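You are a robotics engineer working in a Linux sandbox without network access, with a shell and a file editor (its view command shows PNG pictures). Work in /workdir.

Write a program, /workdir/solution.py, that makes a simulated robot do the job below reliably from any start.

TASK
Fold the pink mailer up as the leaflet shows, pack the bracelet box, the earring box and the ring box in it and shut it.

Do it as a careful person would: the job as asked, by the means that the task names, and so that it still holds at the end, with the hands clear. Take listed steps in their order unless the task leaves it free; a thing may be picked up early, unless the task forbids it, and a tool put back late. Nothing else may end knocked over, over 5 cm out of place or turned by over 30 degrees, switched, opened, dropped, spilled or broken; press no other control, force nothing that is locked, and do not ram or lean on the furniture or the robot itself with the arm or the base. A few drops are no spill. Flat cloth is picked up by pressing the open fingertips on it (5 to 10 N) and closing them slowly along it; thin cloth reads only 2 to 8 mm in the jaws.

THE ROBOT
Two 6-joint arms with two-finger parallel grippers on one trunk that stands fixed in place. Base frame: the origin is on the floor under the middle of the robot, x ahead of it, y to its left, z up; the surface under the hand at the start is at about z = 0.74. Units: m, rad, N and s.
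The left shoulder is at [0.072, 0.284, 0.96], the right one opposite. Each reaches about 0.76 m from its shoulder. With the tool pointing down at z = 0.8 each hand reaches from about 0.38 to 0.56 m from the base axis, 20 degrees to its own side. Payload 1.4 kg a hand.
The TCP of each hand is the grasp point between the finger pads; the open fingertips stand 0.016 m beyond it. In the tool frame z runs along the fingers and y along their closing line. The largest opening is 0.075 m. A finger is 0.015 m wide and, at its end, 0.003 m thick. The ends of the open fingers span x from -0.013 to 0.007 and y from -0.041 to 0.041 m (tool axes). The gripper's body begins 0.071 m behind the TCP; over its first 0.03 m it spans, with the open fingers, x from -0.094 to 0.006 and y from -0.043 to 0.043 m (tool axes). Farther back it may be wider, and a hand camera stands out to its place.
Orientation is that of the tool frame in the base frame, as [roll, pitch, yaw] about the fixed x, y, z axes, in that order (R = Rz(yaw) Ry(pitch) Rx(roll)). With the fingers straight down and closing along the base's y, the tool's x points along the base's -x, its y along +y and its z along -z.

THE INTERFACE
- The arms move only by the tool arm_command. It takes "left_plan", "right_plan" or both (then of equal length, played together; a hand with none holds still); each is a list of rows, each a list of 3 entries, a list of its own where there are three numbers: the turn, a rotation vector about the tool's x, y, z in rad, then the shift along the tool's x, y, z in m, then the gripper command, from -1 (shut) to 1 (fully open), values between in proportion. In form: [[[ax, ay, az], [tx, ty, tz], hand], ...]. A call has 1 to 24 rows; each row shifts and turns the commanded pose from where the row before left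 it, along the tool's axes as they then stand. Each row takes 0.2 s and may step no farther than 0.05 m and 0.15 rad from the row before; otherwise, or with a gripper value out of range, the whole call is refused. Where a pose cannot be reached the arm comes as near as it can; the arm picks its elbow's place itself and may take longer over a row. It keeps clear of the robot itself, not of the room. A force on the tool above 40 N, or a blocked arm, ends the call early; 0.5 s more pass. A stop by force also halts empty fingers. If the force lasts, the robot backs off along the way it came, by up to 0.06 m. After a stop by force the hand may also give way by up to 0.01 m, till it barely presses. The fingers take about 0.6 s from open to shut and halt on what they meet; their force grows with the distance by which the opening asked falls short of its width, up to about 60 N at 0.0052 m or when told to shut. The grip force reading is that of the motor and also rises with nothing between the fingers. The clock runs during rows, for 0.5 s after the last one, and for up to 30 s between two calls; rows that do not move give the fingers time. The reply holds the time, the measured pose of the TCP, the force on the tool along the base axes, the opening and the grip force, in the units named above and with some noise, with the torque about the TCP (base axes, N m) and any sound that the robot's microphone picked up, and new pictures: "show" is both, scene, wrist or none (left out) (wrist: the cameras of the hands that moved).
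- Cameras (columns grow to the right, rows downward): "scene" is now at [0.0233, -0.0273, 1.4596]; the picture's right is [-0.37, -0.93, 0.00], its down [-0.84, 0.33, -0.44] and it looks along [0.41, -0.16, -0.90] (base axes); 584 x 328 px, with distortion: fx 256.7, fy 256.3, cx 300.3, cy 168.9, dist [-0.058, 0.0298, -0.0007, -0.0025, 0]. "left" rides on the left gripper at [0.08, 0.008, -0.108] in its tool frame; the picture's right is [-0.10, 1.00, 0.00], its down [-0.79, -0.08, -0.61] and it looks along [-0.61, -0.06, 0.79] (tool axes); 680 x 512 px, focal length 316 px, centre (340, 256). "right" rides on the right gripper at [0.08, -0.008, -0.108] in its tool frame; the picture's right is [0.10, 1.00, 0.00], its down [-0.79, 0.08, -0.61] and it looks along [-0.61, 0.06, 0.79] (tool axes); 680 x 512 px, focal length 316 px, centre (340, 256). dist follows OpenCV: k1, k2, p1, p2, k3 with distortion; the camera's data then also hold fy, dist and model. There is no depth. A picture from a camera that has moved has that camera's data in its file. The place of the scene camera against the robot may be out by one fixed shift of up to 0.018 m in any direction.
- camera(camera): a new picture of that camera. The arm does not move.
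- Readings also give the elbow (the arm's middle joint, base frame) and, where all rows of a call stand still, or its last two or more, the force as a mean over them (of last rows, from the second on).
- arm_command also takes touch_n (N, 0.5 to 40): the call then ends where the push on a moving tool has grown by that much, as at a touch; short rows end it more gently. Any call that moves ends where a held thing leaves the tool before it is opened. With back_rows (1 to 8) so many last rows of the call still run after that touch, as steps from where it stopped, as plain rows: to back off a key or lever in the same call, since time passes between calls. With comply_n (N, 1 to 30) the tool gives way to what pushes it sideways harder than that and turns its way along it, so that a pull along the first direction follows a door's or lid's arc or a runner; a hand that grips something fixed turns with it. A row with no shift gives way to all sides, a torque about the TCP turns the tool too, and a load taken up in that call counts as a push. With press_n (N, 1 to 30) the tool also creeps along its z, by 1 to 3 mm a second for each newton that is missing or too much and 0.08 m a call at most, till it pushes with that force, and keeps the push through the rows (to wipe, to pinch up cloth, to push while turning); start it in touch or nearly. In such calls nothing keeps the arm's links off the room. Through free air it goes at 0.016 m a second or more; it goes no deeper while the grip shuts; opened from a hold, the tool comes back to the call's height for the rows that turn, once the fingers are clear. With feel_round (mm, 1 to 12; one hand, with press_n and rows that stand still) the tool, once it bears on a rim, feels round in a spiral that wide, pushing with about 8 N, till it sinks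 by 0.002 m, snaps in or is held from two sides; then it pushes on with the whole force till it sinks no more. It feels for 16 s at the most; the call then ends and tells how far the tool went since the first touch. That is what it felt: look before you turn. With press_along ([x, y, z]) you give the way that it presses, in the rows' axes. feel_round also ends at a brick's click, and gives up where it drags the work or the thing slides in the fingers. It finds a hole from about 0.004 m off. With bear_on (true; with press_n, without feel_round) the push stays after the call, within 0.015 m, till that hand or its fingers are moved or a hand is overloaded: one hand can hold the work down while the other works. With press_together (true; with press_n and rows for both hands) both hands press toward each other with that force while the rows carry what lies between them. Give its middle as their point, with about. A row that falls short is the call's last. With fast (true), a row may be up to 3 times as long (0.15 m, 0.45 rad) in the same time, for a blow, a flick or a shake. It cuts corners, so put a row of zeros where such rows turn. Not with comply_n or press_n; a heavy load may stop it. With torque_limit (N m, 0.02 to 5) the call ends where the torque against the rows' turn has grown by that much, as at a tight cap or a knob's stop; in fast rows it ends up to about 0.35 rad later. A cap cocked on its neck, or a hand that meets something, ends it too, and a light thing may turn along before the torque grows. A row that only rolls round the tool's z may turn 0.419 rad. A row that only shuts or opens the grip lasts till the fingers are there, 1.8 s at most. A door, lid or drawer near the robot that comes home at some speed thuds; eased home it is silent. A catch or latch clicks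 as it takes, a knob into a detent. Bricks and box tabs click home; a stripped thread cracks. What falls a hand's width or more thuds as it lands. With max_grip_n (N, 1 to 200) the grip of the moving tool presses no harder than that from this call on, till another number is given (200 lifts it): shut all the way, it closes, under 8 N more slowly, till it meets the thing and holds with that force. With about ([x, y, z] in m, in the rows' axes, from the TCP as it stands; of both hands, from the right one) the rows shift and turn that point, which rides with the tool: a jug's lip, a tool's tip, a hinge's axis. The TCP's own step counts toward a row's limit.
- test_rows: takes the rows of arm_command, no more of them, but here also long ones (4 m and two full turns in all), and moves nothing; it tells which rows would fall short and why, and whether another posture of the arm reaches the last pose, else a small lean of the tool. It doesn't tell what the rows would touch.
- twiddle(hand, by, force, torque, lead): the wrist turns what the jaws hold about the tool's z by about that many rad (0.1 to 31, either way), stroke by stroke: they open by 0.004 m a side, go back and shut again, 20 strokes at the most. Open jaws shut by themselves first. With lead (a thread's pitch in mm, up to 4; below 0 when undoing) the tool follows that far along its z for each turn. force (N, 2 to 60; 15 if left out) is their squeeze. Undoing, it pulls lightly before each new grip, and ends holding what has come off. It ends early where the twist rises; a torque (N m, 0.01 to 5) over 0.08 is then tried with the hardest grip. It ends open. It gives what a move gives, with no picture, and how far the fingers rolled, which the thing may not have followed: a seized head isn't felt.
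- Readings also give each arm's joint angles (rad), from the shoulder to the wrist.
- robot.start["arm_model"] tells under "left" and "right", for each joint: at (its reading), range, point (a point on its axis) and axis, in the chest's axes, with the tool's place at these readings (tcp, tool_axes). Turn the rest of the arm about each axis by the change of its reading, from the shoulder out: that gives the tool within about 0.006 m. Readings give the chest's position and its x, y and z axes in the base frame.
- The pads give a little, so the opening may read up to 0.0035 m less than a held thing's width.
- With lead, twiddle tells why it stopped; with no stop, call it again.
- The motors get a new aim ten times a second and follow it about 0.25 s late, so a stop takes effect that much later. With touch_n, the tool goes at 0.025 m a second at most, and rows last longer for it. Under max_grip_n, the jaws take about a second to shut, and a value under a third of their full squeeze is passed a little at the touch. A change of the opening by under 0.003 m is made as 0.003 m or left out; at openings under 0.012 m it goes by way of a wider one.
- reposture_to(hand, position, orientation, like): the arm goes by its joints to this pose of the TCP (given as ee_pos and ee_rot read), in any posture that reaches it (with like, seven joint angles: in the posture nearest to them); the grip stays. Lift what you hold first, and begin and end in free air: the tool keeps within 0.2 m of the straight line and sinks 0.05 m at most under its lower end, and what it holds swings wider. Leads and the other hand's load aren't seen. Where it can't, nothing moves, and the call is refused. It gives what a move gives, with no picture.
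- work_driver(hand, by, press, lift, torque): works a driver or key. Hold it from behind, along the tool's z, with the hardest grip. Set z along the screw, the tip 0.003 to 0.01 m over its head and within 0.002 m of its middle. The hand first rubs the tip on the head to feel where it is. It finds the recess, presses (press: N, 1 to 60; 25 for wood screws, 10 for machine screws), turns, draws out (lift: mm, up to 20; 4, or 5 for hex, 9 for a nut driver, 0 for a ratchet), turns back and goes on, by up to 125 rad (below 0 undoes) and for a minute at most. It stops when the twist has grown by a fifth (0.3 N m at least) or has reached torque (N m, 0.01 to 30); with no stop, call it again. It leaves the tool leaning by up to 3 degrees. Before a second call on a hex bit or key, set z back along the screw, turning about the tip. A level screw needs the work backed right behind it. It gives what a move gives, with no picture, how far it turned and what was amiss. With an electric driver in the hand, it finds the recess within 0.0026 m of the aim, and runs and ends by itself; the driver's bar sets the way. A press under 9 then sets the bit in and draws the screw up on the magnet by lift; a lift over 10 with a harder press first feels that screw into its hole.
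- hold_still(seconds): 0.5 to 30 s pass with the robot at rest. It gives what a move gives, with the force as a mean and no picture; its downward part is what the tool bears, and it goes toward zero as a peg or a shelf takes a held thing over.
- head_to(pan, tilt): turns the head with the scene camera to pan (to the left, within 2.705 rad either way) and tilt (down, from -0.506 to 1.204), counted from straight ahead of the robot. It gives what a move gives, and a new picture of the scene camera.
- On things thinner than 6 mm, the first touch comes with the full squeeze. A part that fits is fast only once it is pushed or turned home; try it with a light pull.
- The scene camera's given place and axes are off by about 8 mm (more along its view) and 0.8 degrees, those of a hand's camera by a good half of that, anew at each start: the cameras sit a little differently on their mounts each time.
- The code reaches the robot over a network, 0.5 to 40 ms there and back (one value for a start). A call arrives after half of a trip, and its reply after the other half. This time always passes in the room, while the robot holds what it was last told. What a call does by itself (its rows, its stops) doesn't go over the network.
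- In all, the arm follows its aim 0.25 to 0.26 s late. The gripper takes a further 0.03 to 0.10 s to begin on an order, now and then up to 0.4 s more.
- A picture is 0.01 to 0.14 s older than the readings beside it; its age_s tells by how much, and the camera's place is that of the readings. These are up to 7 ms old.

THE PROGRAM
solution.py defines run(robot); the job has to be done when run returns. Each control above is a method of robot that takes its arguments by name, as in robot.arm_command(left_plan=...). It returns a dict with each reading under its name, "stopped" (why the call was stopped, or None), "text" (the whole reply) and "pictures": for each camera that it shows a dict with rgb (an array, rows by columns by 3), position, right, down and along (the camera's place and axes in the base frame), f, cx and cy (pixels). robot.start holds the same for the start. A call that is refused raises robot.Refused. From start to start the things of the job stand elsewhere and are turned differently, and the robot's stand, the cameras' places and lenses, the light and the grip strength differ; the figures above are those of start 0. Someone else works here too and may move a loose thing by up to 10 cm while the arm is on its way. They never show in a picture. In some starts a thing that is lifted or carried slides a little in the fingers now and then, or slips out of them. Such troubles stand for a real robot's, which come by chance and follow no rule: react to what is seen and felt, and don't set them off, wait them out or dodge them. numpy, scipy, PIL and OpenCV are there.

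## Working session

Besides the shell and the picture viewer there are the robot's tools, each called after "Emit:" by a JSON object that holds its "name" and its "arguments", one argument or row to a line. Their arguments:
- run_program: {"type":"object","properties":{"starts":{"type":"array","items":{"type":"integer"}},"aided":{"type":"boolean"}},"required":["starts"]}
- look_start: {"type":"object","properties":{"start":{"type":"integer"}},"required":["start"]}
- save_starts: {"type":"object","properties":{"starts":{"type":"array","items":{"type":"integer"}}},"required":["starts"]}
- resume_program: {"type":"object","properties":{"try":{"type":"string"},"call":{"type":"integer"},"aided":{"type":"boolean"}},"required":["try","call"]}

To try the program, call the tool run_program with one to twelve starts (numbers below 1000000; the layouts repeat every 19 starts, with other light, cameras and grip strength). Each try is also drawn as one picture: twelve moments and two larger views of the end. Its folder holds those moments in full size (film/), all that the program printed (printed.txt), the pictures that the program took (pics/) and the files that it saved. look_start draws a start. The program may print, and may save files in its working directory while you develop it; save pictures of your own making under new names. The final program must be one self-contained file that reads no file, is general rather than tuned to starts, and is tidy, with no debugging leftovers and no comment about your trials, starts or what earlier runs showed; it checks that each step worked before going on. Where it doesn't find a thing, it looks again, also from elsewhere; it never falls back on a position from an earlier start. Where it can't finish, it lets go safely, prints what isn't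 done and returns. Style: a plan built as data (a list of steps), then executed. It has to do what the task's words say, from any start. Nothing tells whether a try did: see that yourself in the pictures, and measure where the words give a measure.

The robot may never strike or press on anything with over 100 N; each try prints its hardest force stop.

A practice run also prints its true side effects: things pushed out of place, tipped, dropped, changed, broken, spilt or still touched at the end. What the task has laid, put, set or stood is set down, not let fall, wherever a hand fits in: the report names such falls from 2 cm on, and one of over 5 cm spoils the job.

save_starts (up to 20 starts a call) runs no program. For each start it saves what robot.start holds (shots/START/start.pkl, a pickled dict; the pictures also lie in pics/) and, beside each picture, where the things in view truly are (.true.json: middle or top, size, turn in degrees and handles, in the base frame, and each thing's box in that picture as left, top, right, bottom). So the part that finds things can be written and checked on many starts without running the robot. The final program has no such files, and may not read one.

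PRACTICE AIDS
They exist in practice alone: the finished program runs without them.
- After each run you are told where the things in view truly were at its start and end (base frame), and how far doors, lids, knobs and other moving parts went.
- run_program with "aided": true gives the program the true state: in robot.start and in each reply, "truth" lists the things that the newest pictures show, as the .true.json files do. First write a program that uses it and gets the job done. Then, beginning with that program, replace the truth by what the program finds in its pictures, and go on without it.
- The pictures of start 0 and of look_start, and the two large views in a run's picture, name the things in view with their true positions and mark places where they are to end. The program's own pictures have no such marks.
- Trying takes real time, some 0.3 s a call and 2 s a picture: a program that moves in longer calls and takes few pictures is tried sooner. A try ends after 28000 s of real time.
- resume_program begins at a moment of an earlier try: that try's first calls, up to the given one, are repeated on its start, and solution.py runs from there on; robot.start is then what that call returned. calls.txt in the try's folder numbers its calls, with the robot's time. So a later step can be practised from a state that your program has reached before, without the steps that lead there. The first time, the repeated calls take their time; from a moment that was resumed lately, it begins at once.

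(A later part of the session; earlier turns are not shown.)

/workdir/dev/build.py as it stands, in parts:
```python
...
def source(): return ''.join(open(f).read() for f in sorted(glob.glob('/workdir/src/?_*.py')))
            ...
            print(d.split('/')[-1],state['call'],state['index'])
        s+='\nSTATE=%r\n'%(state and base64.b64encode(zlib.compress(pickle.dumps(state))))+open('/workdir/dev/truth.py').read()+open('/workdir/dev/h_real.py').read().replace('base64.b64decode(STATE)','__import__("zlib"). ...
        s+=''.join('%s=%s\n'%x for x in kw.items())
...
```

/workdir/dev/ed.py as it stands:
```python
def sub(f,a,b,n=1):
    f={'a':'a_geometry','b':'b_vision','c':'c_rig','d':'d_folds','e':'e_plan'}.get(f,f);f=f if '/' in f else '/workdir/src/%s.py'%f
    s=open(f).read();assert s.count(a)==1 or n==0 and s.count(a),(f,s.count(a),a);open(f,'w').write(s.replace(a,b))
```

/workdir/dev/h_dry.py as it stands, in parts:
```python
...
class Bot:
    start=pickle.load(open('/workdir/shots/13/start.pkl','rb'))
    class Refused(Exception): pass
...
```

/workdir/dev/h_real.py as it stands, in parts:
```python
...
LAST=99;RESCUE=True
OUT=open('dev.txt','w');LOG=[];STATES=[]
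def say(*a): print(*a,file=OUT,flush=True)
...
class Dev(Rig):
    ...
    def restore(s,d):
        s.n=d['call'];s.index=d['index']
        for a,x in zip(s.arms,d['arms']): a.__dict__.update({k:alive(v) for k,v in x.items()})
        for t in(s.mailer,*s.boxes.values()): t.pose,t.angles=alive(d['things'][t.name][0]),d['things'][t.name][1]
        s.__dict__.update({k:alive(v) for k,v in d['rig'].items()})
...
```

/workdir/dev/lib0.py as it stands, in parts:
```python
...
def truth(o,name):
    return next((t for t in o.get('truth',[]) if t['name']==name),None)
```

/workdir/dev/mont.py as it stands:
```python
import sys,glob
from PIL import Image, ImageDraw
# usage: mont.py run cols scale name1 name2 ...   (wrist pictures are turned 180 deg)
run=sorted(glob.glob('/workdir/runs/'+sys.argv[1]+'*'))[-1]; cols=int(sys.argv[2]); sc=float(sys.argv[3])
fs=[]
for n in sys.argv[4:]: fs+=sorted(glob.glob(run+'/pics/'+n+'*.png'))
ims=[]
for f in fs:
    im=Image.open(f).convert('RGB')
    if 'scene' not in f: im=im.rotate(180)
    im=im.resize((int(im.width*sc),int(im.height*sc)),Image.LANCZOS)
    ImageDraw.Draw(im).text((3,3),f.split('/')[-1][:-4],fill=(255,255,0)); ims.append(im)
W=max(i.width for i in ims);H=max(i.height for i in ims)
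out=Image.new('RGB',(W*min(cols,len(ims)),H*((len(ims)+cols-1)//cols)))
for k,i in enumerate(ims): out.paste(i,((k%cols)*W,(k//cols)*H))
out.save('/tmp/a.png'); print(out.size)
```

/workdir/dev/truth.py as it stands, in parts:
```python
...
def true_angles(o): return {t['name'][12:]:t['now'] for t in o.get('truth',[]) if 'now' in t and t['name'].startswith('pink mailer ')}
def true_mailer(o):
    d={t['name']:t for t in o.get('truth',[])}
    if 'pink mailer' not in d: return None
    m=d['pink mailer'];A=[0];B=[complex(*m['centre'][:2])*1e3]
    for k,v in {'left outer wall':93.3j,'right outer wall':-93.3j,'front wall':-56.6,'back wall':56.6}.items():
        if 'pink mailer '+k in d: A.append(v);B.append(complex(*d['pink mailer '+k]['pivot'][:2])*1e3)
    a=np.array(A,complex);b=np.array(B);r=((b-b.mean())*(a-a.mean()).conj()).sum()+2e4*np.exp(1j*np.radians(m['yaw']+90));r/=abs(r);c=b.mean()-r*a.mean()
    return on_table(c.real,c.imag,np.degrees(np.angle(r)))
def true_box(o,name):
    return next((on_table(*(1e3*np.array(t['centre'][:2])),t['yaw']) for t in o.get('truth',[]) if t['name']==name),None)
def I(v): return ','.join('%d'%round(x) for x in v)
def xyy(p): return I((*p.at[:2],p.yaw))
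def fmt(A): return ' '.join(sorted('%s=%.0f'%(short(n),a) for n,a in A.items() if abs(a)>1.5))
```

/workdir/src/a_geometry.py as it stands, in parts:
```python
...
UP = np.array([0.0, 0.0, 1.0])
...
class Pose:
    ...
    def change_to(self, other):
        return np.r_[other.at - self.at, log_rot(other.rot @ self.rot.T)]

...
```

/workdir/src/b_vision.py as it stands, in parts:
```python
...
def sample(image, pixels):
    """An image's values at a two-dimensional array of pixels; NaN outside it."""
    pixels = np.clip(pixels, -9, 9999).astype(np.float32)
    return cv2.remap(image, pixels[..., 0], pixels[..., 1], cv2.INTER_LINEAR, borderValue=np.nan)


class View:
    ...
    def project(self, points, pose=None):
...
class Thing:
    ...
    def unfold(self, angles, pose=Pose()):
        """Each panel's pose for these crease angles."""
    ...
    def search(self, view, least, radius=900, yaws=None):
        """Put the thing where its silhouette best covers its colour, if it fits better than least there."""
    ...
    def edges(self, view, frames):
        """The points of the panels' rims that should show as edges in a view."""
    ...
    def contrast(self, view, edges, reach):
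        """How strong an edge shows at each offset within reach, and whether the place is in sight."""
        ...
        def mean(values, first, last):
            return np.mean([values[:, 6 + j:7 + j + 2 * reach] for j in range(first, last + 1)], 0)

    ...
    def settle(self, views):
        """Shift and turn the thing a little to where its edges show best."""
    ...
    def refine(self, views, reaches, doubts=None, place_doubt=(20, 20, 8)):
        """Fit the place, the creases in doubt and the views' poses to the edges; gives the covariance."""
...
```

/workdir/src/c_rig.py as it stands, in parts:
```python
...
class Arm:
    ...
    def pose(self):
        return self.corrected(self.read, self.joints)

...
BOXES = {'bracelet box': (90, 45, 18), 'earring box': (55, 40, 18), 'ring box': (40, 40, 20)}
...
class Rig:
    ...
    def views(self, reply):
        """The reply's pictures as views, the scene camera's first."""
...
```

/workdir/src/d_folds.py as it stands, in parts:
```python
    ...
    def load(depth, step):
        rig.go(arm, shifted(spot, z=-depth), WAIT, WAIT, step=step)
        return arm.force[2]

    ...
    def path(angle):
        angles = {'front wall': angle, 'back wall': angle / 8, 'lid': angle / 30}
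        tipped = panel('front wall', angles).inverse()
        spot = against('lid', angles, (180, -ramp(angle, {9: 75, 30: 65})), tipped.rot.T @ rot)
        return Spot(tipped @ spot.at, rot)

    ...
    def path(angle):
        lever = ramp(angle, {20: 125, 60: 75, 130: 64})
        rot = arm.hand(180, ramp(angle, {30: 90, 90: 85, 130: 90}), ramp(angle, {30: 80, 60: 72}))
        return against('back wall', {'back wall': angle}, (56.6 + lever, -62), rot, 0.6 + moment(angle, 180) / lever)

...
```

Emit:
{"name": "run_program", "arguments": {
  "starts": [6,15],
  "aided": true
}}

```text
start 6: the program ran to its end; ended at 850 s after 328 calls; force stops 0; side effects: none; picture: runs/069_start6/film.png
truly, at the start (base frame, m): pink mailer middle [0.369, -0.006, 0.741], turned -73.0 degrees; bracelet box middle [0.476, -0.264, 0.749], turned -158.0 degrees; pink mailer inside top [0.372, -0.005, 0.743], turned -73.0 degrees; earring box middle [0.371, -0.292, 0.749], turned -89.0 degrees; ring box middle [0.453, 0.357, 0.75], turned -104.0 degrees; pink mailer left wall top middle [0.322, 0.144, 0.741], turned to 0.0 degrees (shut 90.0, open 0.0); pink mailer left outer wall middle [0.332, 0.112, 0.741], turned to -0.0 degrees (shut 90.0, open 0.0); pink mailer left inner wall middle [0.312, 0.176, 0.741], turned to 0.0 degrees (shut 90.0, open 0.0); pink mailer left front ear middle [0.253, 0.078, 0.741], turned to -0.0 degrees (shut 90.0, open 0.0); pink mailer left back ear middle [0.416, 0.129, 0.741], turned to 0.0 degrees (shut 90.0, open 0.0); pink mailer right front ear middle [0.321, -0.142, 0.741], turned to -0.0 degrees (shut 90.0, open 0.0); pink mailer right inner wall middle [0.426, -0.189, 0.741], turned to 0.0 degrees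 (shut 90.0, open 0.0); pink mailer right wall top middle [0.416, -0.157, 0.741], turned to 0.0 degrees (shut 90.0, open 0.0); pink mailer right outer wall middle [0.406, -0.125, 0.741], turned to -0.0 degrees (shut 90.0, open 0.0); pink mailer front wall middle [0.286, -0.032, 0.741], turned to 0.0 degrees (shut 90.0, open 0.0); pink mailer back wall middle [0.452, 0.019, 0.741], turned to -0.0 degrees (shut 90.0, open 0.0)
truly, at the end (base frame, m): pink mailer middle [0.372, -0.018, 0.741], turned -90.0 degrees; bracelet box middle [0.479, -0.411, 0.749], turned 180.0 degrees; pink mailer inside top [0.376, -0.018, 0.743], turned -90.0 degrees; earring box middle [0.313, -0.35, 0.749], turned -91.0 degrees; ring box middle [0.449, 0.398, 0.75], turned -90.0 degrees; pink mailer right lid wing middle [0.444, -0.122, 0.857], turned to 12.5 degrees (shut 90.0, open 0.0); pink mailer left lid wing middle [0.448, 0.087, 0.855], turned to -0.6 degrees (shut 90.0, open 0.0); pink mailer left wall top middle [0.372, 0.072, 0.803], turned to 78.7 degrees (shut 90.0, open 0.0); pink mailer right wall top middle [0.373, -0.109, 0.803], turned to 77.3 degrees (shut 90.0, open 0.0); pink mailer left outer wall middle [0.372, 0.075, 0.772], turned to 89.6 degrees (shut 90.0, open 0.0); pink mailer right outer wall middle [0.373, -0.112, 0.772], turned to 89.7 degrees (shut 90.0, open 0.0); pink mailer left inner wall middle [0.372, 0.068, 0.774], turned to 100.5 degrees (shut 90.0, open 0.0); pink mailer left front ear middle [0.34, 0.071, 0.771], turned to 89.5 degrees (shut 90.0, open 0.0); pink mailer right inner wall middle [0.373, -0.105, 0.774], turned to 101.9 degrees (shut 90.0, open 0.0); pink mailer left back ear middle [0.404, 0.072, 0.771], turned to 89.5 degrees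 (shut 90.0, open 0.0); pink mailer right back ear middle [0.405, -0.108, 0.771], turned to 89.5 degrees (shut 90.0, open 0.0)
truly, parts that move: pink mailer left wall top turns from 90 (shut) to 0 (open) degrees: 0 at the start, -2.7 to 80.2 on the way, 78.7 at the end; pink mailer left outer wall turns from 90 (shut) to 0 (open) degrees: -0 at the start, -7 to 90.6 on the way, 89.6 at the end; pink mailer left inner wall turns from 90 (shut) to 0 (open) degrees: 0 at the start, 0 to 132.9 on the way, 100.5 at the end; pink mailer left front ear turns from 90 (shut) to 0 (open) degrees: -0 at the start, -6.1 to 144.1 on the way, 89.5 at the end; pink mailer left back ear turns from 90 (shut) to 0 (open) degrees: 0 at the start, -21.7 to 144.6 on the way, 89.5 at the end; pink mailer right front ear turns from 90 (shut) to 0 (open) degrees: -0 at the start, -6.1 to 143.7 on the way, 89.5 at the end; pink mailer right inner wall turns from 90 (shut) to 0 (open) degrees: 0 at the start, -0.1 to 121.7 on the way, 101.9 at the end; pink mailer right wall top turns from 90 (shut) to 0 (open) degrees: 0 at the start, -0.9 to 80.3 on the way, 77.3 at the end
Trying to pack the bracelet box: the bracelet box is not where it was
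Trying to pack the bracelet box: the bracelet box is not where it was
Trying to pack the bracelet box: the bracelet box is not where it was
Trying to pack the bracelet box: the bracelet box is not where it was
STOPPED could not pack the bracelet box

start 15: the program ran to its end; ended at 204 s after 84 calls; force stops 0; side effects: none; picture: runs/069_start15/film.png
truly, at the start (base frame, m): pink mailer middle [0.319, 0.062, 0.741], turned -74.0 degrees; bracelet box middle [0.452, -0.194, 0.749], turned 165.0 degrees; pink mailer inside top [0.323, 0.063, 0.743], turned -74.0 degrees; earring box middle [0.325, -0.237, 0.749], turned -100.0 degrees; ring box middle [0.396, 0.394, 0.75], turned -91.0 degrees; pink mailer right inner wall middle [0.371, -0.122, 0.741], turned to 0.0 degrees (shut 90.0, open 0.0); pink mailer right wall top middle [0.362, -0.09, 0.741], turned to 0.0 degrees (shut 90.0, open 0.0); pink mailer right front ear middle [0.268, -0.072, 0.741], turned to -0.0 degrees (shut 90.0, open 0.0); pink mailer right outer wall middle [0.353, -0.058, 0.741], turned to -0.0 degrees (shut 90.0, open 0.0); pink mailer left outer wall middle [0.286, 0.181, 0.741], turned to -0.0 degrees (shut 90.0, open 0.0); pink mailer left wall top middle [0.277, 0.214, 0.741], turned to 0.0 degrees (shut 90.0, open 0.0); pink mailer right back ear middle [0.433, -0.026, 0.741], turned to 0.0 degrees (shut 90.0, open 0.0); pink mailer left front ear middle [0.206, 0.149, 0.741], turned to -0.0 degrees (shut 90.0, open 0.0); pink mailer left inner wall middle [0.268, 0.246, 0.741], turned to 0.0 degrees (shut 90.0, open 0.0); pink mailer left back ear middle [0.371, 0.196, 0.741], turned to 0.0 degrees (shut 90.0, open 0.0); pink mailer front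 wall middle [0.236, 0.039, 0.741], turned to 0.0 degrees (shut 90.0, open 0.0)
truly, at the end (base frame, m): pink mailer middle [0.31, -0.014, 0.742], turned -99.0 degrees; bracelet box middle [0.612, -0.29, 0.749], turned 180.0 degrees; pink mailer inside top [0.314, -0.015, 0.743], turned -99.0 degrees; earring box middle [0.286, -0.349, 0.749], turned -90.0 degrees; ring box middle [0.396, 0.394, 0.75], turned -91.0 degrees; pink mailer right inner wall middle [0.281, -0.201, 0.754], turned to 19.6 degrees (shut 90.0, open 0.0); pink mailer left inner wall middle [0.34, 0.174, 0.742], turned to 0.0 degrees (shut 90.0, open 0.0); pink mailer left wall top middle [0.335, 0.142, 0.742], turned to 0.0 degrees (shut 90.0, open 0.0); pink mailer right wall top middle [0.286, -0.17, 0.743], turned to 1.3 degrees (shut 90.0, open 0.0); pink mailer left outer wall middle [0.33, 0.108, 0.742], turned to 0.0 degrees (shut 90.0, open 0.0); pink mailer right outer wall middle [0.291, -0.137, 0.742], turned to 0.9 degrees (shut 90.0, open 0.0); pink mailer left front ear middle [0.243, 0.112, 0.742], turned to 0.5 degrees (shut 90.0, open 0.0); pink mailer right front ear middle [0.208, -0.115, 0.742], turned to 0.5 degrees (shut 90.0, open 0.0); pink mailer left back ear middle [0.413, 0.086, 0.742], turned to 0.4 degrees (shut 90.0, open 0.0); pink mailer right back ear middle [0.377, -0.141, 0.742], turned to 0.4 degrees (shut 90.0, open 0.0); pink mailer left lid wing middle [0.498, 0.062, 0.742], turned to 0.4 degrees (shut 90.0, open 0.0)
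truly, parts that move: pink mailer right inner wall turns from 90 (shut) to 0 (open) degrees: 0 at the start, 0 to 44.9 on the way, 19.6 at the end; pink mailer right wall top turns from 90 (shut) to 0 (open) degrees: 0 at the start, -0.9 to 5.7 on the way, 1.3 at the end; pink mailer right front ear turns from 90 (shut) to 0 (open) degrees: -0 at the start, -0 to 0.5 on the way, 0.5 at the end; pink mailer right outer wall turns from 90 (shut) to 0 (open) degrees: -0 at the start, -0.2 to 2.4 on the way, 0.9 at the end; pink mailer left outer wall turns from 90 (shut) to 0 (open) degrees: -0 at the start, -0 to 0.3 on the way, 0 at the end; pink mailer left wall top turns from 90 (shut) to 0 (open) degrees: 0 at the start, 0 to 0 on the way, 0 at the end; pink mailer right back ear turns from 90 (shut) to 0 (open) degrees: 0 at the start, 0 to 0.4 on the way, 0.4 at the end; pink mailer left front ear turns from 90 (shut) to 0 (open) degrees: -0 at the start, -0 to 0.5 on the way, 0.5 at the end
Trying to move the boxes out of the way: the right hand cannot reach
Trying to move the boxes out of the way: the bracelet box is not where it was
Trying to move the boxes out of the way: the bracelet box is not where it was
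Trying to move the boxes out of the way: the right hand cannot reach
Trying to move the boxes out of the way: the bracelet box is not where it was
STOPPED could not move the boxes out of the way
```

```bash
cd /workdir; grep -v '^    [0-9]' runs/069_start6/dev.txt | cut -c1-210
```

```text
   0s #0 [0] find the mailer and the boxes (try 0)
   frame [-5.7 -5.1  0.4]
   front 235.0 L [ 0.6 -0.8 -0.2  5.3 -0.4  4.4 18.3  2.  -5.  -0.6  1.3  5.4  0.4 -0.3  0.3] R [ 1.  -0.5 -0.3  1.2  3.  -1.4  1.7 -2.  -1.8  0.8  1.6  2.4  0.2 -0.2 -0.4]
   survey 1s #20 M 369,-6,17 err [-0.3 -0.1  0. ]  
  56s #20 [1] move the boxes out of the way (try 0)
      bracelet box 476,-264,-158 in mailer 27,-278,-175 err [-0.3  0.2 -0.2]
      bracelet box 476,-264,-158 in mailer 27,-278,-175 err [-1.3  1.1 -0.1]
      bracelet box 479,-411,180 in mailer -14,-419,163 err [-0.5 -0.2 -0.1]
      earring box 371,-292,-89 in mailer -81,-274,-106 err [ 0.6 -1.1 -0.1]
      earring box 371,-292,-89 in mailer -81,-274,-106 err [ 0.4 -1.2  0.1]
      earring box 313,-350,-91 in mailer -154,-312,-108 err [-0.3 -0.4  0.3]
   survey 1s #45 M 369,-6,17 err [-0.3 -0.5 -0. ]  
 103s #45 [1] lift an edge to pull by (try 0)
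   approach #46 M 369,-6,17 err [-0.1 -1.2  0.1]  
   survey 3s #58 M 365,-9,19 err [-0.7  0.1 -0.4] Ri=12 
 132s #58 [1] slide the mailer into place (try 0)
   survey 1s #64 M 350,-6,-10 err [-0.9 -0.3 -0.5] Ri=15 
 148s #64 [1] lift the edge of the left inner wall (try 0)
   approach #65 M 350,-6,-10 err [-0.3  0.1 -0.7] Ri=15 
   survey 2s #76 M 347,-3,-11 err [-0.5 -0.3 -0.3] Li=8 Ri=15 
 174s #76 [1] lift the edge of the left inner wall (try 1)
   approach #77 M 347,-3,-11 err [ 0.1  0.6 -0.4] Li=8 Ri=15 
   survey 2s #88 M 344,-1,-12 err [-0.8 -0.5 -0.3] Li=23 Ri=15 
 201s #88 [3] lift the edge of the right wing (try 0)
   approach #89 M 344,-1,-12 err [-0.1 -0.2 -0.2] Li=23 Ri=15 
   survey 2s #102 M 342,-8,-10 err [-1.1  0.3 -0.2] Li=23 Ri=15 
 232s #102 [3] crease the front wall (try 0)
   survey 2s #112 M 338,4,-6 err [-1.5  0.  -0.3] Li=18 Ri=14 
 265s #112 [3] slide the mailer into place (try 0)
   survey 1s #118 M 343,24,-7 err [-1.4 -0.2 -0.2] Li=18 Ri=15 
 279s #118 [3] slide the mailer into place (try 1)
   survey 1s #124 M 349,47,-8 err [-1.  -0.4 -0.4] Li=18 Ri=15 
 292s #124 [3] slide the mailer into place (try 2)
   survey 1s #130 M 354,65,-9 err [-0.8 -0.5 -0.4] Li=18 Ri=15 
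 304s #130 [3] slide the mailer into place (try 3)
   survey 1s #136 M 351,-6,-11 err [-1.2  0.2  0. ] Li=18 Ri=15 
 318s #136 [3] crease the front wall (try 1)
   survey 2s #146 M 358,2,-5 err [-1.2  0.3 -0.5] Li=18 Ri=15 
 350s #146 [4] slide the mailer into place (try 0)
   survey 1s #152 M 351,-4,-11 err [-1.1 -0.1 -0.2] f=20 Li=18 Ri=15 
 364s #152 [4] raise the back wall (try 0)
   survey 4s #163 M 368,-3,-5 err [-1.3 -0.1 -0.2] Lbe=-10+10 Li=18 Ri=14 Rw=18 
 404s #163 [5] move the boxes out of the way (try 0)
      ring box 453,357,-104 in mailer 53,366,-99 err [ 4.6  0.  -0.7]
      ring box 453,357,-104 in mailer 54,366,-99 err [ 4.3  1.6 -0.5]
      ring box 449,398,-90 in mailer 46,407,-85 err [ 5.2  3.  -0.6]
   survey 1s #176 M 368,-3,-5 err [-1.3 -0.7 -0.3] Lbe=-10+10 Li=18 Rbe=-9+9 Ri=14 Rw=18 
 431s #176 [5] slide the mailer into place (try 0)
   survey 1s #182 M 412,-3,-1 err [-1.1 -1.6 -0.2] Lbe=-10+10 Li=24+3 Rbe=-9+9 Ri=14 Rw=18 
 444s #182 [5] raise the front wall (try 0)
   survey 3s #192 M 422,-8,5 err [-0.9 -0.9 -0.3] Lbe=-10+10 Li=24 Ri=14 Rw=18 
 479s #192 [6] fold the right back ear in (try 0)
   survey 3s #203 M 422,-8,5 err [-0.1 -1.1 -0.2] Lbe=-10+10 Li=23 Rbe=82 Ri=14 Rw=18 
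 516s #203 [7] fold the right front ear in (try 0)
   survey 2s #214 M 421,-9,5 err [-0.2 -0.9 -0.5] Lbe=-10+10 Li=23 Rbe=82 Rfe=85 Ri=14 Rw=18 
 556s #214 [8] fold the left back ear in (try 0)
   survey 3s #225 M 421,-9,5 err [-0.3 -1.  -0.6] Lbe=86 Li=23 Rbe=82 Rfe=85 Ri=14 Rw=18 
 594s #225 [9] fold the left front ear in (try 0)
   survey 3s #236 M 421,-9,5 err [-0.7 -0.9 -0.6] Lbe=86 Lfe=86 Li=23 Rbe=82 Rfe=85 Ri=14 Rw=18 
 634s #236 [10] roll the right side wall over and latch it (try 0)
   survey 5s #274 M 417,-11,5 err [-0.6 -1.  -0.6] Lbe=85 Lfe=85+3 Li=23 Rbe=90 Rfe=90 Ri=100-5 Rw=12 Ro=90 Rt=79+5 
 717s #274 [11] roll the left side wall over and latch it (try 0)
   survey 7s #299 M 417,-9,5 err [ 1.2 -0.8 -0.5] Lbe=90 Li=100-5 Lo=90 Lt=79+5 lid=-18 Rbe=90 Ri=100-5 Rw=12 Ro=90 Rt=79+5 
 775s #299 [12] slide the mailer into place (try 0)
   survey 1s #303 M 372,-18,0 err [ 1.6 -0.6 -0.2] Lbe=90 Lfe=90 Li=100-5 Lo=90 Lt=79+5 Rfe=90 Ri=102-6 Rw=12 Ro=90 Rt=77+7 
 792s #303 [12] pack the bracelet box (try 0)
      bracelet box 479,-411,180 in mailer 106,-393,180 err [-3.3 -1.8 -0.4]
      bracelet box None 479,-411,180
   TROUBLE the bracelet box is not where it was
   survey 1s #308 M 372,-18,0 err [ 1.6 -0.7 -0.2] Lbe=90 Li=100-5 Lo=90 Lt=79+5 lid=-18 Rbe=90 Ri=102-6 Rw=12 Ro=90 Rt=77+7 
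      bracelet box None 479,-411,180
 804s #308 [12] pack the bracelet box (try 1)
      bracelet box 479,-411,180 in mailer 107,-393,180 err [-0.2  0.8 -0.2]
      bracelet box None 479,-411,180
   TROUBLE the bracelet box is not where it was
   survey 1s #316 M 372,-18,0 err [ 1.3 -0.8 -0.1] Lbe=90 Li=100-5 Lo=90 Lt=79+5 Rbe=90 Rfe=90 Ri=102-6 Rw=12 Ro=90 Rt=77+7 
      bracelet box None 479,-411,180
 821s #316 [12] pack the bracelet box (try 2)
      bracelet box 479,-411,180 in mailer 107,-393,180 err [-1.9  0.7 -0.2]
      bracelet box None 479,-411,180
   TROUBLE the bracelet box is not where it was
   survey 1s #322 M 372,-18,0 err [ 1.8 -0.6 -0.2] Lbe=90 Lfe=90 Li=100-5 Lo=90 Lt=79+5 Rfe=90 Ri=102-6 Rw=12 Ro=90 Rt=77+7 
      bracelet box None 479,-411,180
 836s #322 [12] pack the bracelet box (try 3)
      bracelet box 479,-411,180 in mailer 107,-393,180 err [-0.9  0.7 -0.3]
      bracelet box None 479,-411,180
   TROUBLE the bracelet box is not where it was
   survey 1s #328 M 372,-18,0 err [ 1.8 -0.6 -0.2] Lbe=90 Lfe=90 Li=100-5 Lo=90 Lt=79+5 Rbe=90 Ri=102-6 Rw=12 Ro=90 Rt=77+7 
      bracelet box None 479,-411,180
STOPPED could not pack the bracelet box
end 850s
```

```bash
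cd /workdir; grep -v '^    [0-9]' runs/069_start15/dev.txt | cut -c1-170
```

```text
   0s #0 [0] find the mailer and the boxes (try 0)
   frame [11.9 -3.3 -0.4]
   front 205.0 L [-0.2 -0.3 -0.  -2.9 -1.4 -3.7  3.1 -2.   2.4 -2.1  0.   3.8 -0.   0.3  0.2] R [ 1.  -0.8 -0.3  1.4  4.3  0.2 16.9  2.  -3.  -4.6  3.7  1.7  0.  -0.3 -0.
   survey 1s #20 M 319,62,16 err [-0.4  0.6 -0.1]  
  55s #20 [1] move the boxes out of the way (try 0)
      bracelet box 452,-194,165 in mailer 58,-283,149 err [0.9 0.6 0.3]
      bracelet box 452,-194,165 in mailer 58,-283,149 err [1.4 0.3 0.2]
      bracelet box 452,-194,165 in mailer 58,-283,149 err [177.8 -96.8  15.4]
   TROUBLE the right hand cannot reach
   survey 1s #35 M 319,62,16 err [-0.2  0.7 -0. ]  
      bracelet box 612,-290,180 in mailer 186,-418,164 err [18.5  0.2  0.4]
  86s #35 [1] move the boxes out of the way (try 1)
      earring box 325,-237,-100 in mailer -76,-289,-116 err [ 0.2 -1.8  0.3]
      earring box 325,-237,-100 in mailer -76,-289,-116 err [ 0.  -0.2  0.3]
      earring box 286,-349,-90 in mailer -144,-386,-106 err [-1.3 -4.4  0.3]
   survey 1s #48 M 319,62,16 err [-0.1  0.5 -0.1]  
      bracelet box 612,-290,180 in mailer 186,-418,164 err [18.5  0.2  0.4]
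 110s #48 [1] lift an edge to pull by (try 0)
   approach #49 M 319,62,16 err [-0.2  0.   0.1]  
   survey 3s #61 M 315,56,17 err [-0.8  0.7  0.3] Ri=18 
      bracelet box 612,-290,180 in mailer 182,-418,163 err [18.5  0.2  0.4]
 138s #61 [1] slide the mailer into place (try 0)
   survey 1s #67 M 310,-14,-9 err [-0.3  0.6  0.2] Ri=20+3 
 155s #67 [1] move the boxes out of the way (try 0)
      bracelet box None 612,-290,180
   TROUBLE the bracelet box is not where it was
   survey 1s #69 M 310,-14,-9 err [-0.4  0.6  0.2] Ri=20+3 
      bracelet box None 612,-290,180
 163s #69 [1] move the boxes out of the way (try 1)
      bracelet box None 612,-290,180
   TROUBLE the bracelet box is not where it was
   survey 1s #74 M 310,-14,-9 err [-0.2  0.5  0.2] Ri=20+3 
      bracelet box None 612,-290,180
 177s #74 [1] move the boxes out of the way (try 2)
      bracelet box 612,-290,180 in mailer 341,-226,-171 err [29.4  3.7  0.5]
      bracelet box 612,-290,180 in mailer 341,-226,-171 err [29.4  3.7  0.5]
   TROUBLE the right hand cannot reach
   survey 1s #79 M 310,-14,-9 err [-0.3  0.4  0.2] Ri=20+3 
 191s #79 [1] move the boxes out of the way (try 3)
      bracelet box 612,-290,180 in mailer 341,-225,-171 err [0.9 1.2 0.2]
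      bracelet box None 612,-290,180
   TROUBLE the bracelet box is not where it was
   survey 1s #84 M 310,-14,-9 err [-0.3  0.7  0.2] Ri=20+3 
      bracelet box None 612,-290,180
STOPPED could not move the boxes out of the way
end 204s
```

```bash
cd /workdir; sed -n '/#102 \[3\] crease/,/#146 \[4\]/p' runs/069_start6/dev.txt | cut -c1-150; python3 - <<'EOF'
import pickle
for s in pickle.load(open('runs/069_start6/states.pkl','rb')):
    A=s['things']['mailer'][1];print(s['call'],*['%s=%.0f'%(k,A[k]) for k in('front wall','back wall','lid','right lid wing','tuck flap')]) if 100<s['call']<200 else 0
EOF
ls runs/069_start6/pics | grep png | tail -32 | tr '\n' ' '
```

```text
 232s #102 [3] crease the front wall (try 0)
    103 238s pinned  l(-96,44,5) F(0,2,13) w0  
    104 240s pinned  l(-97,45,4) F(0,7,23) w0  
    105 245s reach_under_lid  r(182,-116,4) F(-1,-1,0) w0  
    106 247s reach_under_lid  r(180,-78,35) F(-3,-2,3) w0  
    107 253s crease_front_wall  r(61,-67,207) F(5,-1,-3) w0  
    108 257s crease_front_wall  r(178,-75,35) F(-6,2,3) w0  
    109 258s crease_front_wall  r(182,-151,19) F(3,-2,-2) w0  
    110 260s pinned  l(-100,68,84) F(0,-2,-3) w0  
    111 260s pinned repo l(-100,68,83) F(0,0,0) w0  
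    112 265s survey  l(-9,214,150) F(-6,1,0) w0 r(-9,-217,149) F(-1,0,-2) w0 s+r+l 
   survey 2s #112 M 338,4,-6 err [-1.5  0.  -0.3] Li=18 Ri=14 
 265s #112 [3] slide the mailer into place (try 0)
    113 270s slide_by_flap  r(0,-221,18) F(-1,-1,3) w30  
    114 271s slide_by_flap  r(0,-194,28) F(3,-2,-4) w30  
    115 273s slide_by_flap  r(0,-194,28) F(-1,1,1) w0  
    116 274s tow  r(-2,-220,28) F(1,1,-2) w0  
    117 277s slide_by_flap  r(-1,-222,77) F(1,-1,-4) w30  
    118 279s survey  l(-11,214,148) F(0,-1,-2) w0 r(-9,-217,150) F(2,0,-1) w0 s+r+l 
   survey 1s #118 M 343,24,-7 err [-1.4 -0.2 -0.2] Li=18 Ri=15 
 279s #118 [3] slide the mailer into place (try 1)
    119 282s slide_by_flap  r(0,-221,20) F(0,-1,2) w30  
    120 283s slide_by_flap  r(-1,-194,28) F(3,-3,-3) w30  
    121 285s slide_by_flap  r(0,-194,29) F(1,0,-2) w0  
    122 287s tow  r(-3,-239,29) F(0,2,0) w0  
    123 290s slide_by_flap  r(-1,-221,78) F(1,0,-2) w30  
    124 292s survey  l(-10,214,149) F(0,0,-2) w0 r(-10,-216,149) F(0,0,-2) w0 s+r+l 
   survey 1s #124 M 349,47,-8 err [-1.  -0.4 -0.4] Li=18 Ri=15 
 292s #124 [3] slide the mailer into place (try 2)
    125 295s slide_by_flap  r(-2,-222,19) F(0,-1,3) w30  
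    126 296s slide_by_flap  r(-1,-193,29) F(4,-3,-4) w30  
    127 298s slide_by_flap  r(-1,-193,29) F(0,0,-1) w0  
    128 300s tow  r(2,-264,29) F(-3,2,2) w0  
    129 302s slide_by_flap  r(-1,-222,78) F(1,1,-4) w30  
    130 304s survey  l(-11,214,149) F(2,0,-2) w0 r(-11,-216,150) F(0,-1,-3) w0 s+r+l 
   survey 1s #130 M 354,65,-9 err [-0.8 -0.5 -0.4] Li=18 Ri=15 
 304s #130 [3] slide the mailer into place (try 3)
    131 308s slide_by_flap  r(0,-223,18) F(-1,-1,3) w30  
    132 309s slide_by_flap  r(-3,-192,28) F(-2,-1,-2) w30  
    133 311s slide_by_flap  r(-1,-191,30) F(0,-2,0) w2  
    134 313s tow  r(5,-280,31) F(0,3,-1) w2  
    135 316s slide_by_flap  r(-1,-220,79) F(-1,0,-3) w30  
    136 318s survey  l(-11,215,148) F(1,-1,-2) w0 r(-12,-216,150) F(1,-1,-4) w0 s+r+l 
   survey 1s #136 M 351,-6,-11 err [-1.2  0.2  0. ] Li=18 Ri=15 
 318s #136 [3] crease the front wall (try 1)
    137 324s pinned  l(-98,45,5) F(-1,3,11) w0  
    138 326s pinned  l(-99,45,4) F(-1,7,22) w0  
    139 330s reach_under_lid  r(182,-114,5) F(2,-4,-1) w0  
    140 332s reach_under_lid  r(179,-77,36) F(1,-3,1) w0  
    141 338s crease_front_wall  r(62,-68,203) F(6,-2,-4) w0  
    142 342s crease_front_wall  r(178,-76,35) F(-5,0,4) w0  
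    143 343s crease_front_wall  r(181,-151,21) F(0,0,2) w0  
    144 344s pinned  l(-94,63,95) F(0,-1,-3) w0  
    145 345s pinned repo l(-94,63,95) F(-1,0,0) w0  
    146 350s survey  l(-10,214,151) F(-2,0,0) w0 r(-10,-216,149) F(-2,0,-2) w0 s+r+l 
   survey 2s #146 M 358,2,-5 err [-1.2  0.3 -0.5] Li=18 Ri=15 
 350s #146 [4] slide the mailer into place (try 0)
102 front wall=0 back wall=0 lid=0 right lid wing=12 tuck flap=0
112 front wall=1 back wall=0 lid=0 right lid wing=16 tuck flap=0
118 front wall=1 back wall=0 lid=0 right lid wing=17 tuck flap=0
124 front wall=1 back wall=0 lid=0 right lid wing=17 tuck flap=0
130 front wall=1 back wall=0 lid=0 right lid wing=17 tuck flap=0
136 front wall=1 back wall=0 lid=0 right lid wing=16 tuck flap=0
146 front wall=19 back wall=0 lid=0 right lid wing=17 tuck flap=0
152 front wall=20 back wall=0 lid=0 right lid wing=17 tuck flap=0
163 front wall=20 back wall=82 lid=-18 right lid wing=18 tuck flap=0
176 front wall=20 back wall=82 lid=-18 right lid wing=19 tuck flap=0
182 front wall=20 back wall=79 lid=-18 right lid wing=18 tuck flap=0
192 front wall=84 back wall=77 lid=-18 right lid wing=18 tuck flap=0
340_left.png 340_right.png 340_scene.png 341_right.png 342_right.png 345_left.png 345_right.png 345_scene.png 346_left.png 346_right.png 346_scene.png 347_right.png 348_right.png 353_left.png 353_right.png 353_scene.png 354_left.png 354_right.png 354_scene.png 355_right.png 356_right.png 359_left.png 359_right.png 359_scene.png 360_left.png 360_right.png 360_scene.png 361_right.png 362_right.png 365_left.png 365_right.png 365_scene.png 
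```

```bash
cd /workdir; grep -E ' (press|pinned) +[lr]\(.*F\(-?[0-9]+,-?[0-9]+,[0-9]{2}\)' runs/069_start6/dev.txt runs/069_start15/dev.txt | cut -d: -f2 | awk '{printf "%s %s %s %s | ", $1,$3,$4,$5} END{print ""}'; sed -n '/#88 \[3\]/,/#102 \[3\]/p' runs/069_start6/dev.txt | cut -c1-110;  sed -n '/#45 \[1\]/,/#58 \[1\]/p' runs/069_start6/dev.txt | cut -c1-110; python3 dev/mont.py 069_start6 3 0.6 341_r 342_r 345_s; cp /tmp/a.png /tmp/b.png
```

```text
50 press r(-2,-189,-2) F(-3,-2,13) | 51 press r(-2,-189,-2) F(-2,-1,18) | 68 press l(-1,189,-1) F(-1,1,12) | 69 press l(-1,189,-2) F(-2,0,18) | 80 press l(0,190,-1) F(-2,1,15) | 81 press l(0,189,-1) F(-2,1,17) | 93 press r(183,-109,0) F(-5,-2,15) | 94 press r(183,-109,0) F(-3,-2,18) | 95 press r(183,-109,0) F(-3,-3,18) | 103 pinned l(-96,44,5) F(0,2,13) | 104 pinned l(-97,45,4) F(0,7,23) | 137 pinned l(-98,45,5) F(-1,3,11) | 138 pinned l(-99,45,4) F(-1,7,22) | 154 pinned l(-18,19,3) F(-8,8,24) | 184 pinned l(6,26,2) F(0,5,20) | 194 pinned l(-6,51,3) F(1,2,14) | 205 pinned l(-5,136,3) F(-3,2,13) | 216 pinned r(-7,-50,3) F(2,-2,15) | 227 pinned r(-5,-134,2) F(2,0,12) | 238 pinned l(-11,39,3) F(1,1,14) | 276 pinned r(-11,-39,3) F(-3,-2,13) | 52 press r(-1,-190,0) F(-3,-3,11) | 53 press r(-2,-189,-1) F(-2,-3,16) | 54 press r(-2,-190,-2) F(-2,-2,18) | 
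 201s #88 [3] lift the edge of the right wing (try 0)
    89 206s approach  r(171,-110,42) F(-5,-2,2) w63 r 
   approach #89 M 344,-1,-12 err [-0.1 -0.2 -0.2] Li=23 Ri=15 
    90 207s press  r(183,-110,10) F(-5,-2,2) w63  
    91 209s press  r(184,-110,2) F(-2,0,5) w63  
    92 210s press  r(184,-110,2) F(-2,-1,8) w63  
    93 211s press  r(183,-109,0) F(-5,-2,15) w63  
    94 212s press  r(183,-109,0) F(-3,-2,18) w63  
    95 213s press  r(183,-109,0) F(-3,-3,18) w63  
    96 219s pinch_up  r(183,-107,-1) F(-1,0,18) w54  
    97 220s pinch_up  r(183,-107,-1) F(-2,0,18) w54  
    98 223s pinch_up  r(183,-106,2) F(-7,-4,17) w54  
    99 224s pinch_up  r(185,-108,8) F(-6,-2,16) w50  
    100 226s pinch_up  r(194,-99,26) F(-2,4,21) w48  
    101 229s pinch_up  r(165,-110,47) F(6,3,-1) w75  
    102 232s survey  l(-10,215,148) F(-3,-1,-2) w0 r(-8,-217,150) F(-2,1,0) w0 s+r+l 
   survey 2s #102 M 342,-8,-10 err [-1.1  0.3 -0.2] Li=23 Ri=15 
 232s #102 [3] crease the front wall (try 0)
 103s #45 [1] lift an edge to pull by (try 0)
    46 107s approach  r(-1,-190,44) F(-5,-1,2) w69 r 
   approach #46 M 369,-6,17 err [-0.1 -1.2  0.1]  
    47 108s press  r(-1,-190,11) F(0,0,1) w69  
    48 110s press  r(-1,-190,0) F(-6,-2,5) w69  
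    49 111s press  r(-2,-190,-1) F(-3,-2,9) w69  
    50 112s press  r(-2,-189,-2) F(-3,-2,13) w69  
    51 113s press  r(-2,-189,-2) F(-2,-1,18) w69  
    52 119s pinch_up  r(-2,-189,-2) F(4,0,17) w63  
    53 120s pinch_up  r(-2,-189,-2) F(3,0,17) w63  
    54 123s pinch_up  r(-2,-188,1) F(-2,-3,16) w62  
    55 124s pinch_up  r(-2,-188,7) F(4,2,19) w62  
    56 126s pinch_up  r(-2,-187,21) F(-4,-1,9) w52  
    57 129s pinch_up  r(0,-191,48) F(-3,0,-1) w74  
    58 132s survey  l(11,216,148) F(1,-1,-2) w0 r(-31,-215,151) F(-4,0,1) w0 s+r+l 
   survey 3s #58 M 365,-9,19 err [-0.7  0.1 -0.4] Ri=12 
 132s #58 [1] slide the mailer into place (try 0)
(1224, 307)
```

View /tmp/b.png

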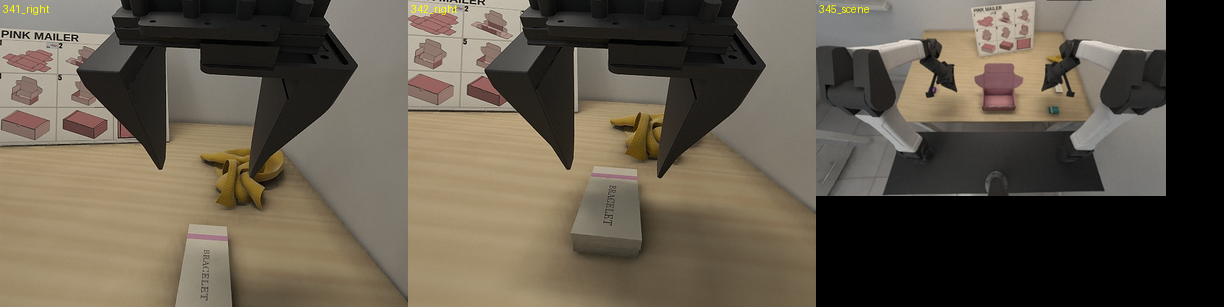

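```bash
cd /workdir; cat > dev/lg.py <<'EOF'
#!/usr/bin/env python3
# lg.py run first last : truth per call
import sys,glob,pickle,build
exec(build.source()+open('/workdir/dev/truth.py').read())
L=pickle.load(open(sorted(glob.glob('/workdir/runs/'+sys.argv[1]+'*'))[-1]+'/log.pkl','rb'))
for l in L:
    if int(sys.argv[2])<=l['n']<=int(sys.argv[3]):
        M=true_mailer(l);print(l['n'],l['by'],M and xyy(M),fmt(true_angles(l)),l['cams'])
EOF
cd dev; python3 lg.py 069_start6 102 110; python3 lg.py 069_start6 139 143;  cd ..; python3 dev/mont.py 069_start6 3 0.6 $(cd runs/069_start6/pics; ls *.png | grep -E 'left|right' | sed -n '40,45p' | sed 's/.png//') >/dev/null; ls runs/069_start6/film; ls runs/069_start6/pics | grep png | sed -n '50,75p' | tr '\n' ' '
```

```text
102 survey 342,-8,-10 Li=23 Ri=15 ['scene', 'right', 'left']
103 pinned 342,-8,-10 Li=23 Ri=15 []
104 pinned 342,-8,-10 Li=23 Ri=15 []
105 reach_under_lid 343,-7,-9 Li=23 Rw=21 []
106 reach_under_lid 345,-5,-8 Li=23 Rw=25 b=4 f=7 []
107 crease_front_wall 297,8,-3 Li=15 Lo=-6 Lt=-3 Rw=21 b=4 f=4 lid=2 []
108 crease_front_wall 299,8,-3 Li=14 Lo=-7 Lt=-3 Rw=18 []
109 crease_front_wall 299,8,-3 Li=14 Lo=-7 Lt=-3 []
110 pinned 338,4,-6 Li=18 Ri=14 Rw=18 []
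139 reach_under_lid 352,-5,-10 Li=18 Rw=23 []
140 reach_under_lid 353,-3,-9 Li=18 Rw=25 b=3 f=7 []
141 crease_front_wall 330,5,-6 Li=18 Rw=19 b=8 f=59 lid=3 []
142 crease_front_wall 357,2,-6 Li=18 Rw=18 f=15 []
143 crease_front_wall 357,2,-6 Li=18 Ri=15 Rw=18 f=15 []
00_0s.png
01_41s.png
02_99s.png
03_155s.png
04_279s.png
05_404s.png
06_504s.png
07_588s.png
08_717s.png
09_804s.png
10_839s.png
11_850s.png
096_right.png 096_scene.png 097_left.png 110_left.png 110_right.png 110_scene.png 111_right.png 126_left.png 126_right.png 126_scene.png 138_left.png 138_right.png 138_scene.png 144_left.png 144_right.png 144_scene.png 150_left.png 150_right.png 150_scene.png 156_left.png 156_right.png 156_scene.png 162_left.png 162_right.png 162_scene.png 173_left.png 
```

```bash
cd /workdir/dev; cat > rep.py <<'EOF'
# offline replay of the pictures of an aided run
import sys,glob,pickle,json,os,build
_s=open('/workdir/dev/h_real.py').read().replace("open('dev.txt','w')","sys.stdout")
exec(compile(build.source()+open('/workdir/dev/truth.py').read()+_s,'sol','exec'))
class Bot:
    start=pickle.load(open('/workdir/shots/13/start.pkl','rb'))
def pic(f):
    d=json.load(open(f+'.json'));d['rgb']=cv2.imread(f+'.png')[...,::-1].copy();return d
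def load(run):
    d=sorted(glob.glob('/workdir/runs/'+run+'*'))[-1];L=[l for l in pickle.load(open(d+'/log.pkl','rb')) if l['cams']]
    N=sorted({int(os.path.basename(f).split('_')[0]) for f in glob.glob(d+'/pics/*.png')}-{0})
    N=N[-len(L):] if len(N)>len(L) else N
    for l,k in zip(L,N): l['files']={c:'%s/pics/%03d_%s'%(d,k,c) for c in l['cams']}
    return {l['n']:l for l in L}
def at_call(l):
    rig=Dev(Bot);rig.restore(pickle.loads(pickle.dumps(l['state'])));P={c:pic(f) for c,f in l['files'].items()};rig.o=l
    V=rig.views(dict(pictures=P))
    for v,c in zip(V,[c for c in('scene','left','right') if c in P]): v.rgb=P[c]['rgb'];v.cam=c
    return rig,V
def overlay(things,V,size=(452,340)):
    ims=[]
    for v in V:
        im=v.rgb[...,::-1].copy();sc=im.shape[0]<400
        if sc: im=cv2.resize(im[70:250,180:420],None,fx=2,fy=2,interpolation=cv2.INTER_CUBIC)
        for M in things:
            if M.pose is None: continue
            e=M.edges(v,list(M.unfold(M.angles,M.pose).values()));px=(e.pixels-(179.5,69.5))*2 if sc else e.pixels
            if not len(px): continue
            for p,o,k in zip(px,e.open,M.contrast(v,e,2)[0].max(1)>.5): cv2.circle(im,tuple(np.clip(p,-99,999).astype(int)),1,((0,255,0) if o else (255,255,0)) if k else (255,0,0),-1)
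        ims.append(cv2.resize(im if sc else im[::-1,::-1],size,interpolation=cv2.INTER_AREA))
    return np.hstack(ims)
EOF
cat > t6.py <<'EOF'
from rep import *
for run in sys.argv[1:]:
  for n,l in load(run).items():
    if l['by']!='look_at': continue
    rig,V=at_call(l);v=V[0]
    for name,b in rig.boxes.items():
        T=true_box(l,name)
        if T is None: continue
        T=rig.frame@T;L,W,H=BOXES[name];pts=T@np.array([[(x*L,y*W,H) for x in np.linspace(-.4,.4,9)] for y in np.linspace(-.35,.35,7)]);px=v.project(pts)
        t=np.array([sample(x,px).ravel() for x in v.tones])
        if np.isnan(t[0]).mean()>.5 or np.linalg.norm(T.at-v.pose.at)>270: continue
        b.pose=T;fit=next((f for f in np.arange(.9,0,-.1) if b.search(v,f,130)),0)
        print(run,n,name[:4],*['%.2f..%.2f'%tuple(np.nanpercentile(x,(20,80))) for x in t],'fit %.1f'%fit,I(T.change_to(b.pose)[:2]))
EOF
python3 t6.py 069_start6 069_start15
```

```text
069_start6 21 brac -0.14..-0.02 -0.19..-0.18 0.03..0.05 fit 0.5 -2,-2
069_start6 22 brac -0.31..-0.14 -0.20..-0.19 0.04..0.06 fit 0.2 -4,-2
069_start6 31 brac -0.18..-0.02 -0.19..-0.18 0.04..0.05 fit 0.5 -3,-2
069_start6 33 earr -0.78..-0.61 -1.11..-0.81 -0.71..-0.46 fit 0.6 -2,-3
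069_start6 34 earr -0.92..-0.79 -1.13..-0.92 -0.72..-0.55 fit 0.6 -2,-3
069_start6 43 earr -0.81..-0.61 -1.11..-0.92 -0.71..-0.53 fit 0.6 -2,-2
069_start6 164 ring -0.76..-0.01 -0.63..-0.27 0.10..1.19 fit 0.5 5,0
069_start6 165 ring -1.01..-0.22 -0.65..-0.27 0.11..1.22 fit 0.6 3,3
069_start6 174 ring -0.72..-0.08 -0.62..-0.30 0.17..1.16 fit 0.6 4,4
069_start6 304 brac -0.06..0.15 -0.20..-0.19 0.04..0.06 fit 0.3 -6,-2
069_start6 305 brac -0.32..0.11 -0.20..-0.18 0.04..0.06 fit 0.0 0,0
069_start6 310 brac -0.08..0.13 -0.20..-0.19 0.04..0.06 fit 0.3 -3,0
069_start6 311 brac -0.33..0.08 -0.20..-0.18 0.04..0.06 fit 0.0 0,0
069_start6 318 brac -0.09..0.16 -0.20..-0.19 0.04..0.06 fit 0.3 -6,0
069_start6 319 brac -0.32..0.11 -0.20..-0.17 0.04..0.06 fit 0.0 0,0
069_start6 324 brac -0.08..0.14 -0.20..-0.19 0.04..0.05 fit 0.4 -3,0
069_start6 325 brac -0.33..0.02 -0.20..-0.17 0.04..0.06 fit 0.0 0,0
069_start15 21 brac -0.02..0.09 -0.20..-0.19 0.03..0.06 fit 0.5 3,-2
069_start15 22 brac -0.19..-0.02 -0.19..-0.18 0.03..0.06 fit 0.4 0,1
069_start15 36 earr -0.63..-0.32 -1.10..-0.62 -0.71..-0.26 fit 0.6 0,-2
069_start15 37 earr -0.66..-0.34 -1.11..-0.93 -0.71..-0.57 fit 0.5 0,0
069_start15 46 earr -0.81..-0.45 -1.10..-0.60 -0.72..-0.28 fit 0.6 0,-5
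069_start15 68 brac -0.40..-0.05 -0.20..0.01 -0.01..0.04 fit 0.1 16,3
069_start15 71 brac -0.40..-0.09 -0.19..0.01 -0.01..0.04 fit 0.1 16,3
069_start15 76 brac -0.35..-0.04 -0.20..-0.00 0.01..0.04 fit 0.4 16,3
069_start15 80 brac -0.30..0.03 -0.21..-0.12 0.01..0.05 fit 0.4 6,0
069_start15 81 brac -0.26..-0.16 -0.20..-0.18 0.03..0.06 fit 0.2 6,-2
```

```bash
cd /workdir/dev; python3 - <<'EOF'
from ed import sub
sub('b',"'bracelet box': ((-0.35, -0.15, 8, 9)","'bracelet box': ((-0.9, -0.6, 8, 9)")
EOF
python3 t6.py 069_start6 069_start15 | grep brac | awk '{printf "%s %s %s | ",$2,$8,$9} END{print ""}'; cat t2.py | head -20; cat > t7.py <<'EOF'
from rep import *
L=load('069_start6');ims=[]
for n,name in((164,'ring box'),(165,'ring box'),(305,'bracelet box')):
    rig,V=at_call(L[n]);b=rig.boxes[name];b.search(V[0],.2,130);b.settle(V);b.refine(V,(3,2,2));print((rig.frame@true_box(L[n],name)).change_to(b.pose))
    im=overlay([b],V,(680,512));c=np.array([680,512])-V[0].project(b.pose.at+9*UP);x,y=np.clip(c,(140,140),(540,372)).astype(int);ims.append(im[y-140:y+140,x-140:x+140])
cv2.imwrite('/tmp/a.png',cv2.resize(np.hstack(ims),None,fx=1.3,fy=1.3))
EOF
python3 t7.py
```

```text
21 0.6 -2,-2 | 22 0.5 -4,-2 | 31 0.6 -3,-2 | 304 0.3 -6,-2 | 305 0.4 -6,-2 | 310 0.3 -3,0 | 311 0.4 -6,-5 | 318 0.3 -6,0 | 319 0.5 -8,-5 | 324 0.4 -3,0 | 325 0.4 -6,-5 | 21 0.6 0,1 | 22 0.5 0,1 | 68 0.2 16,0 | 71 0.2 16,0 | 76 0.4 16,0 | 80 0.4 6,0 | 81 0.5 6,-2 | 
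from h_dry import *
import json
ims=[]
ks=eval(sys.argv[1])
for k in ks:
    st=pickle.load(open(f'/workdir/shots/{k}/start.pkl','rb'));P=st['pictures']['scene'];v=View(P,given_pose(P),(1,1))
    im=np.stack([v.from_above(P['rgb'][...,c].astype(np.float32)) for c in(2,1,0)],-1).astype(np.uint8).copy()
    px=lambda c:np.rint((c-MAP[0,0])[:,1::-1]/CELL).astype(np.int32)
    M=on_table(340,-30,-10)
    for c in BLANK.outlines(M): cv2.polylines(im,[px(c)],True,(0,0,255),1)
    cv2.polylines(im,[px(M@on_floor(sheet(64,275,-261,-150)))],True,(255,0,0),1)
    for x in(200,400,600): cv2.line(im,(0,int((x-100)/CELL)),(8,int((x-100)/CELL)),(0,0,0),1)
    im=im[::-1,::-1][:,40:].copy();cv2.putText(im,str(k),(5,20),0,.7,(0,0,0),2);ims.append(cv2.resize(im,None,fx=.8,fy=.8,interpolation=cv2.INTER_AREA))
ims+=[ims[0]*0]*(-len(ims)%4)
cv2.imwrite('/tmp/a.png',np.vstack([np.hstack(ims[i:i+4]) for i in range(0,len(ims),4)]))
[  4.6   0.    0.    0.    0.  179.3]
[  4.3   1.6   0.    0.    0.  179.5]
[ -2.5  -1.7   0.    0.    0.  179.5]
```

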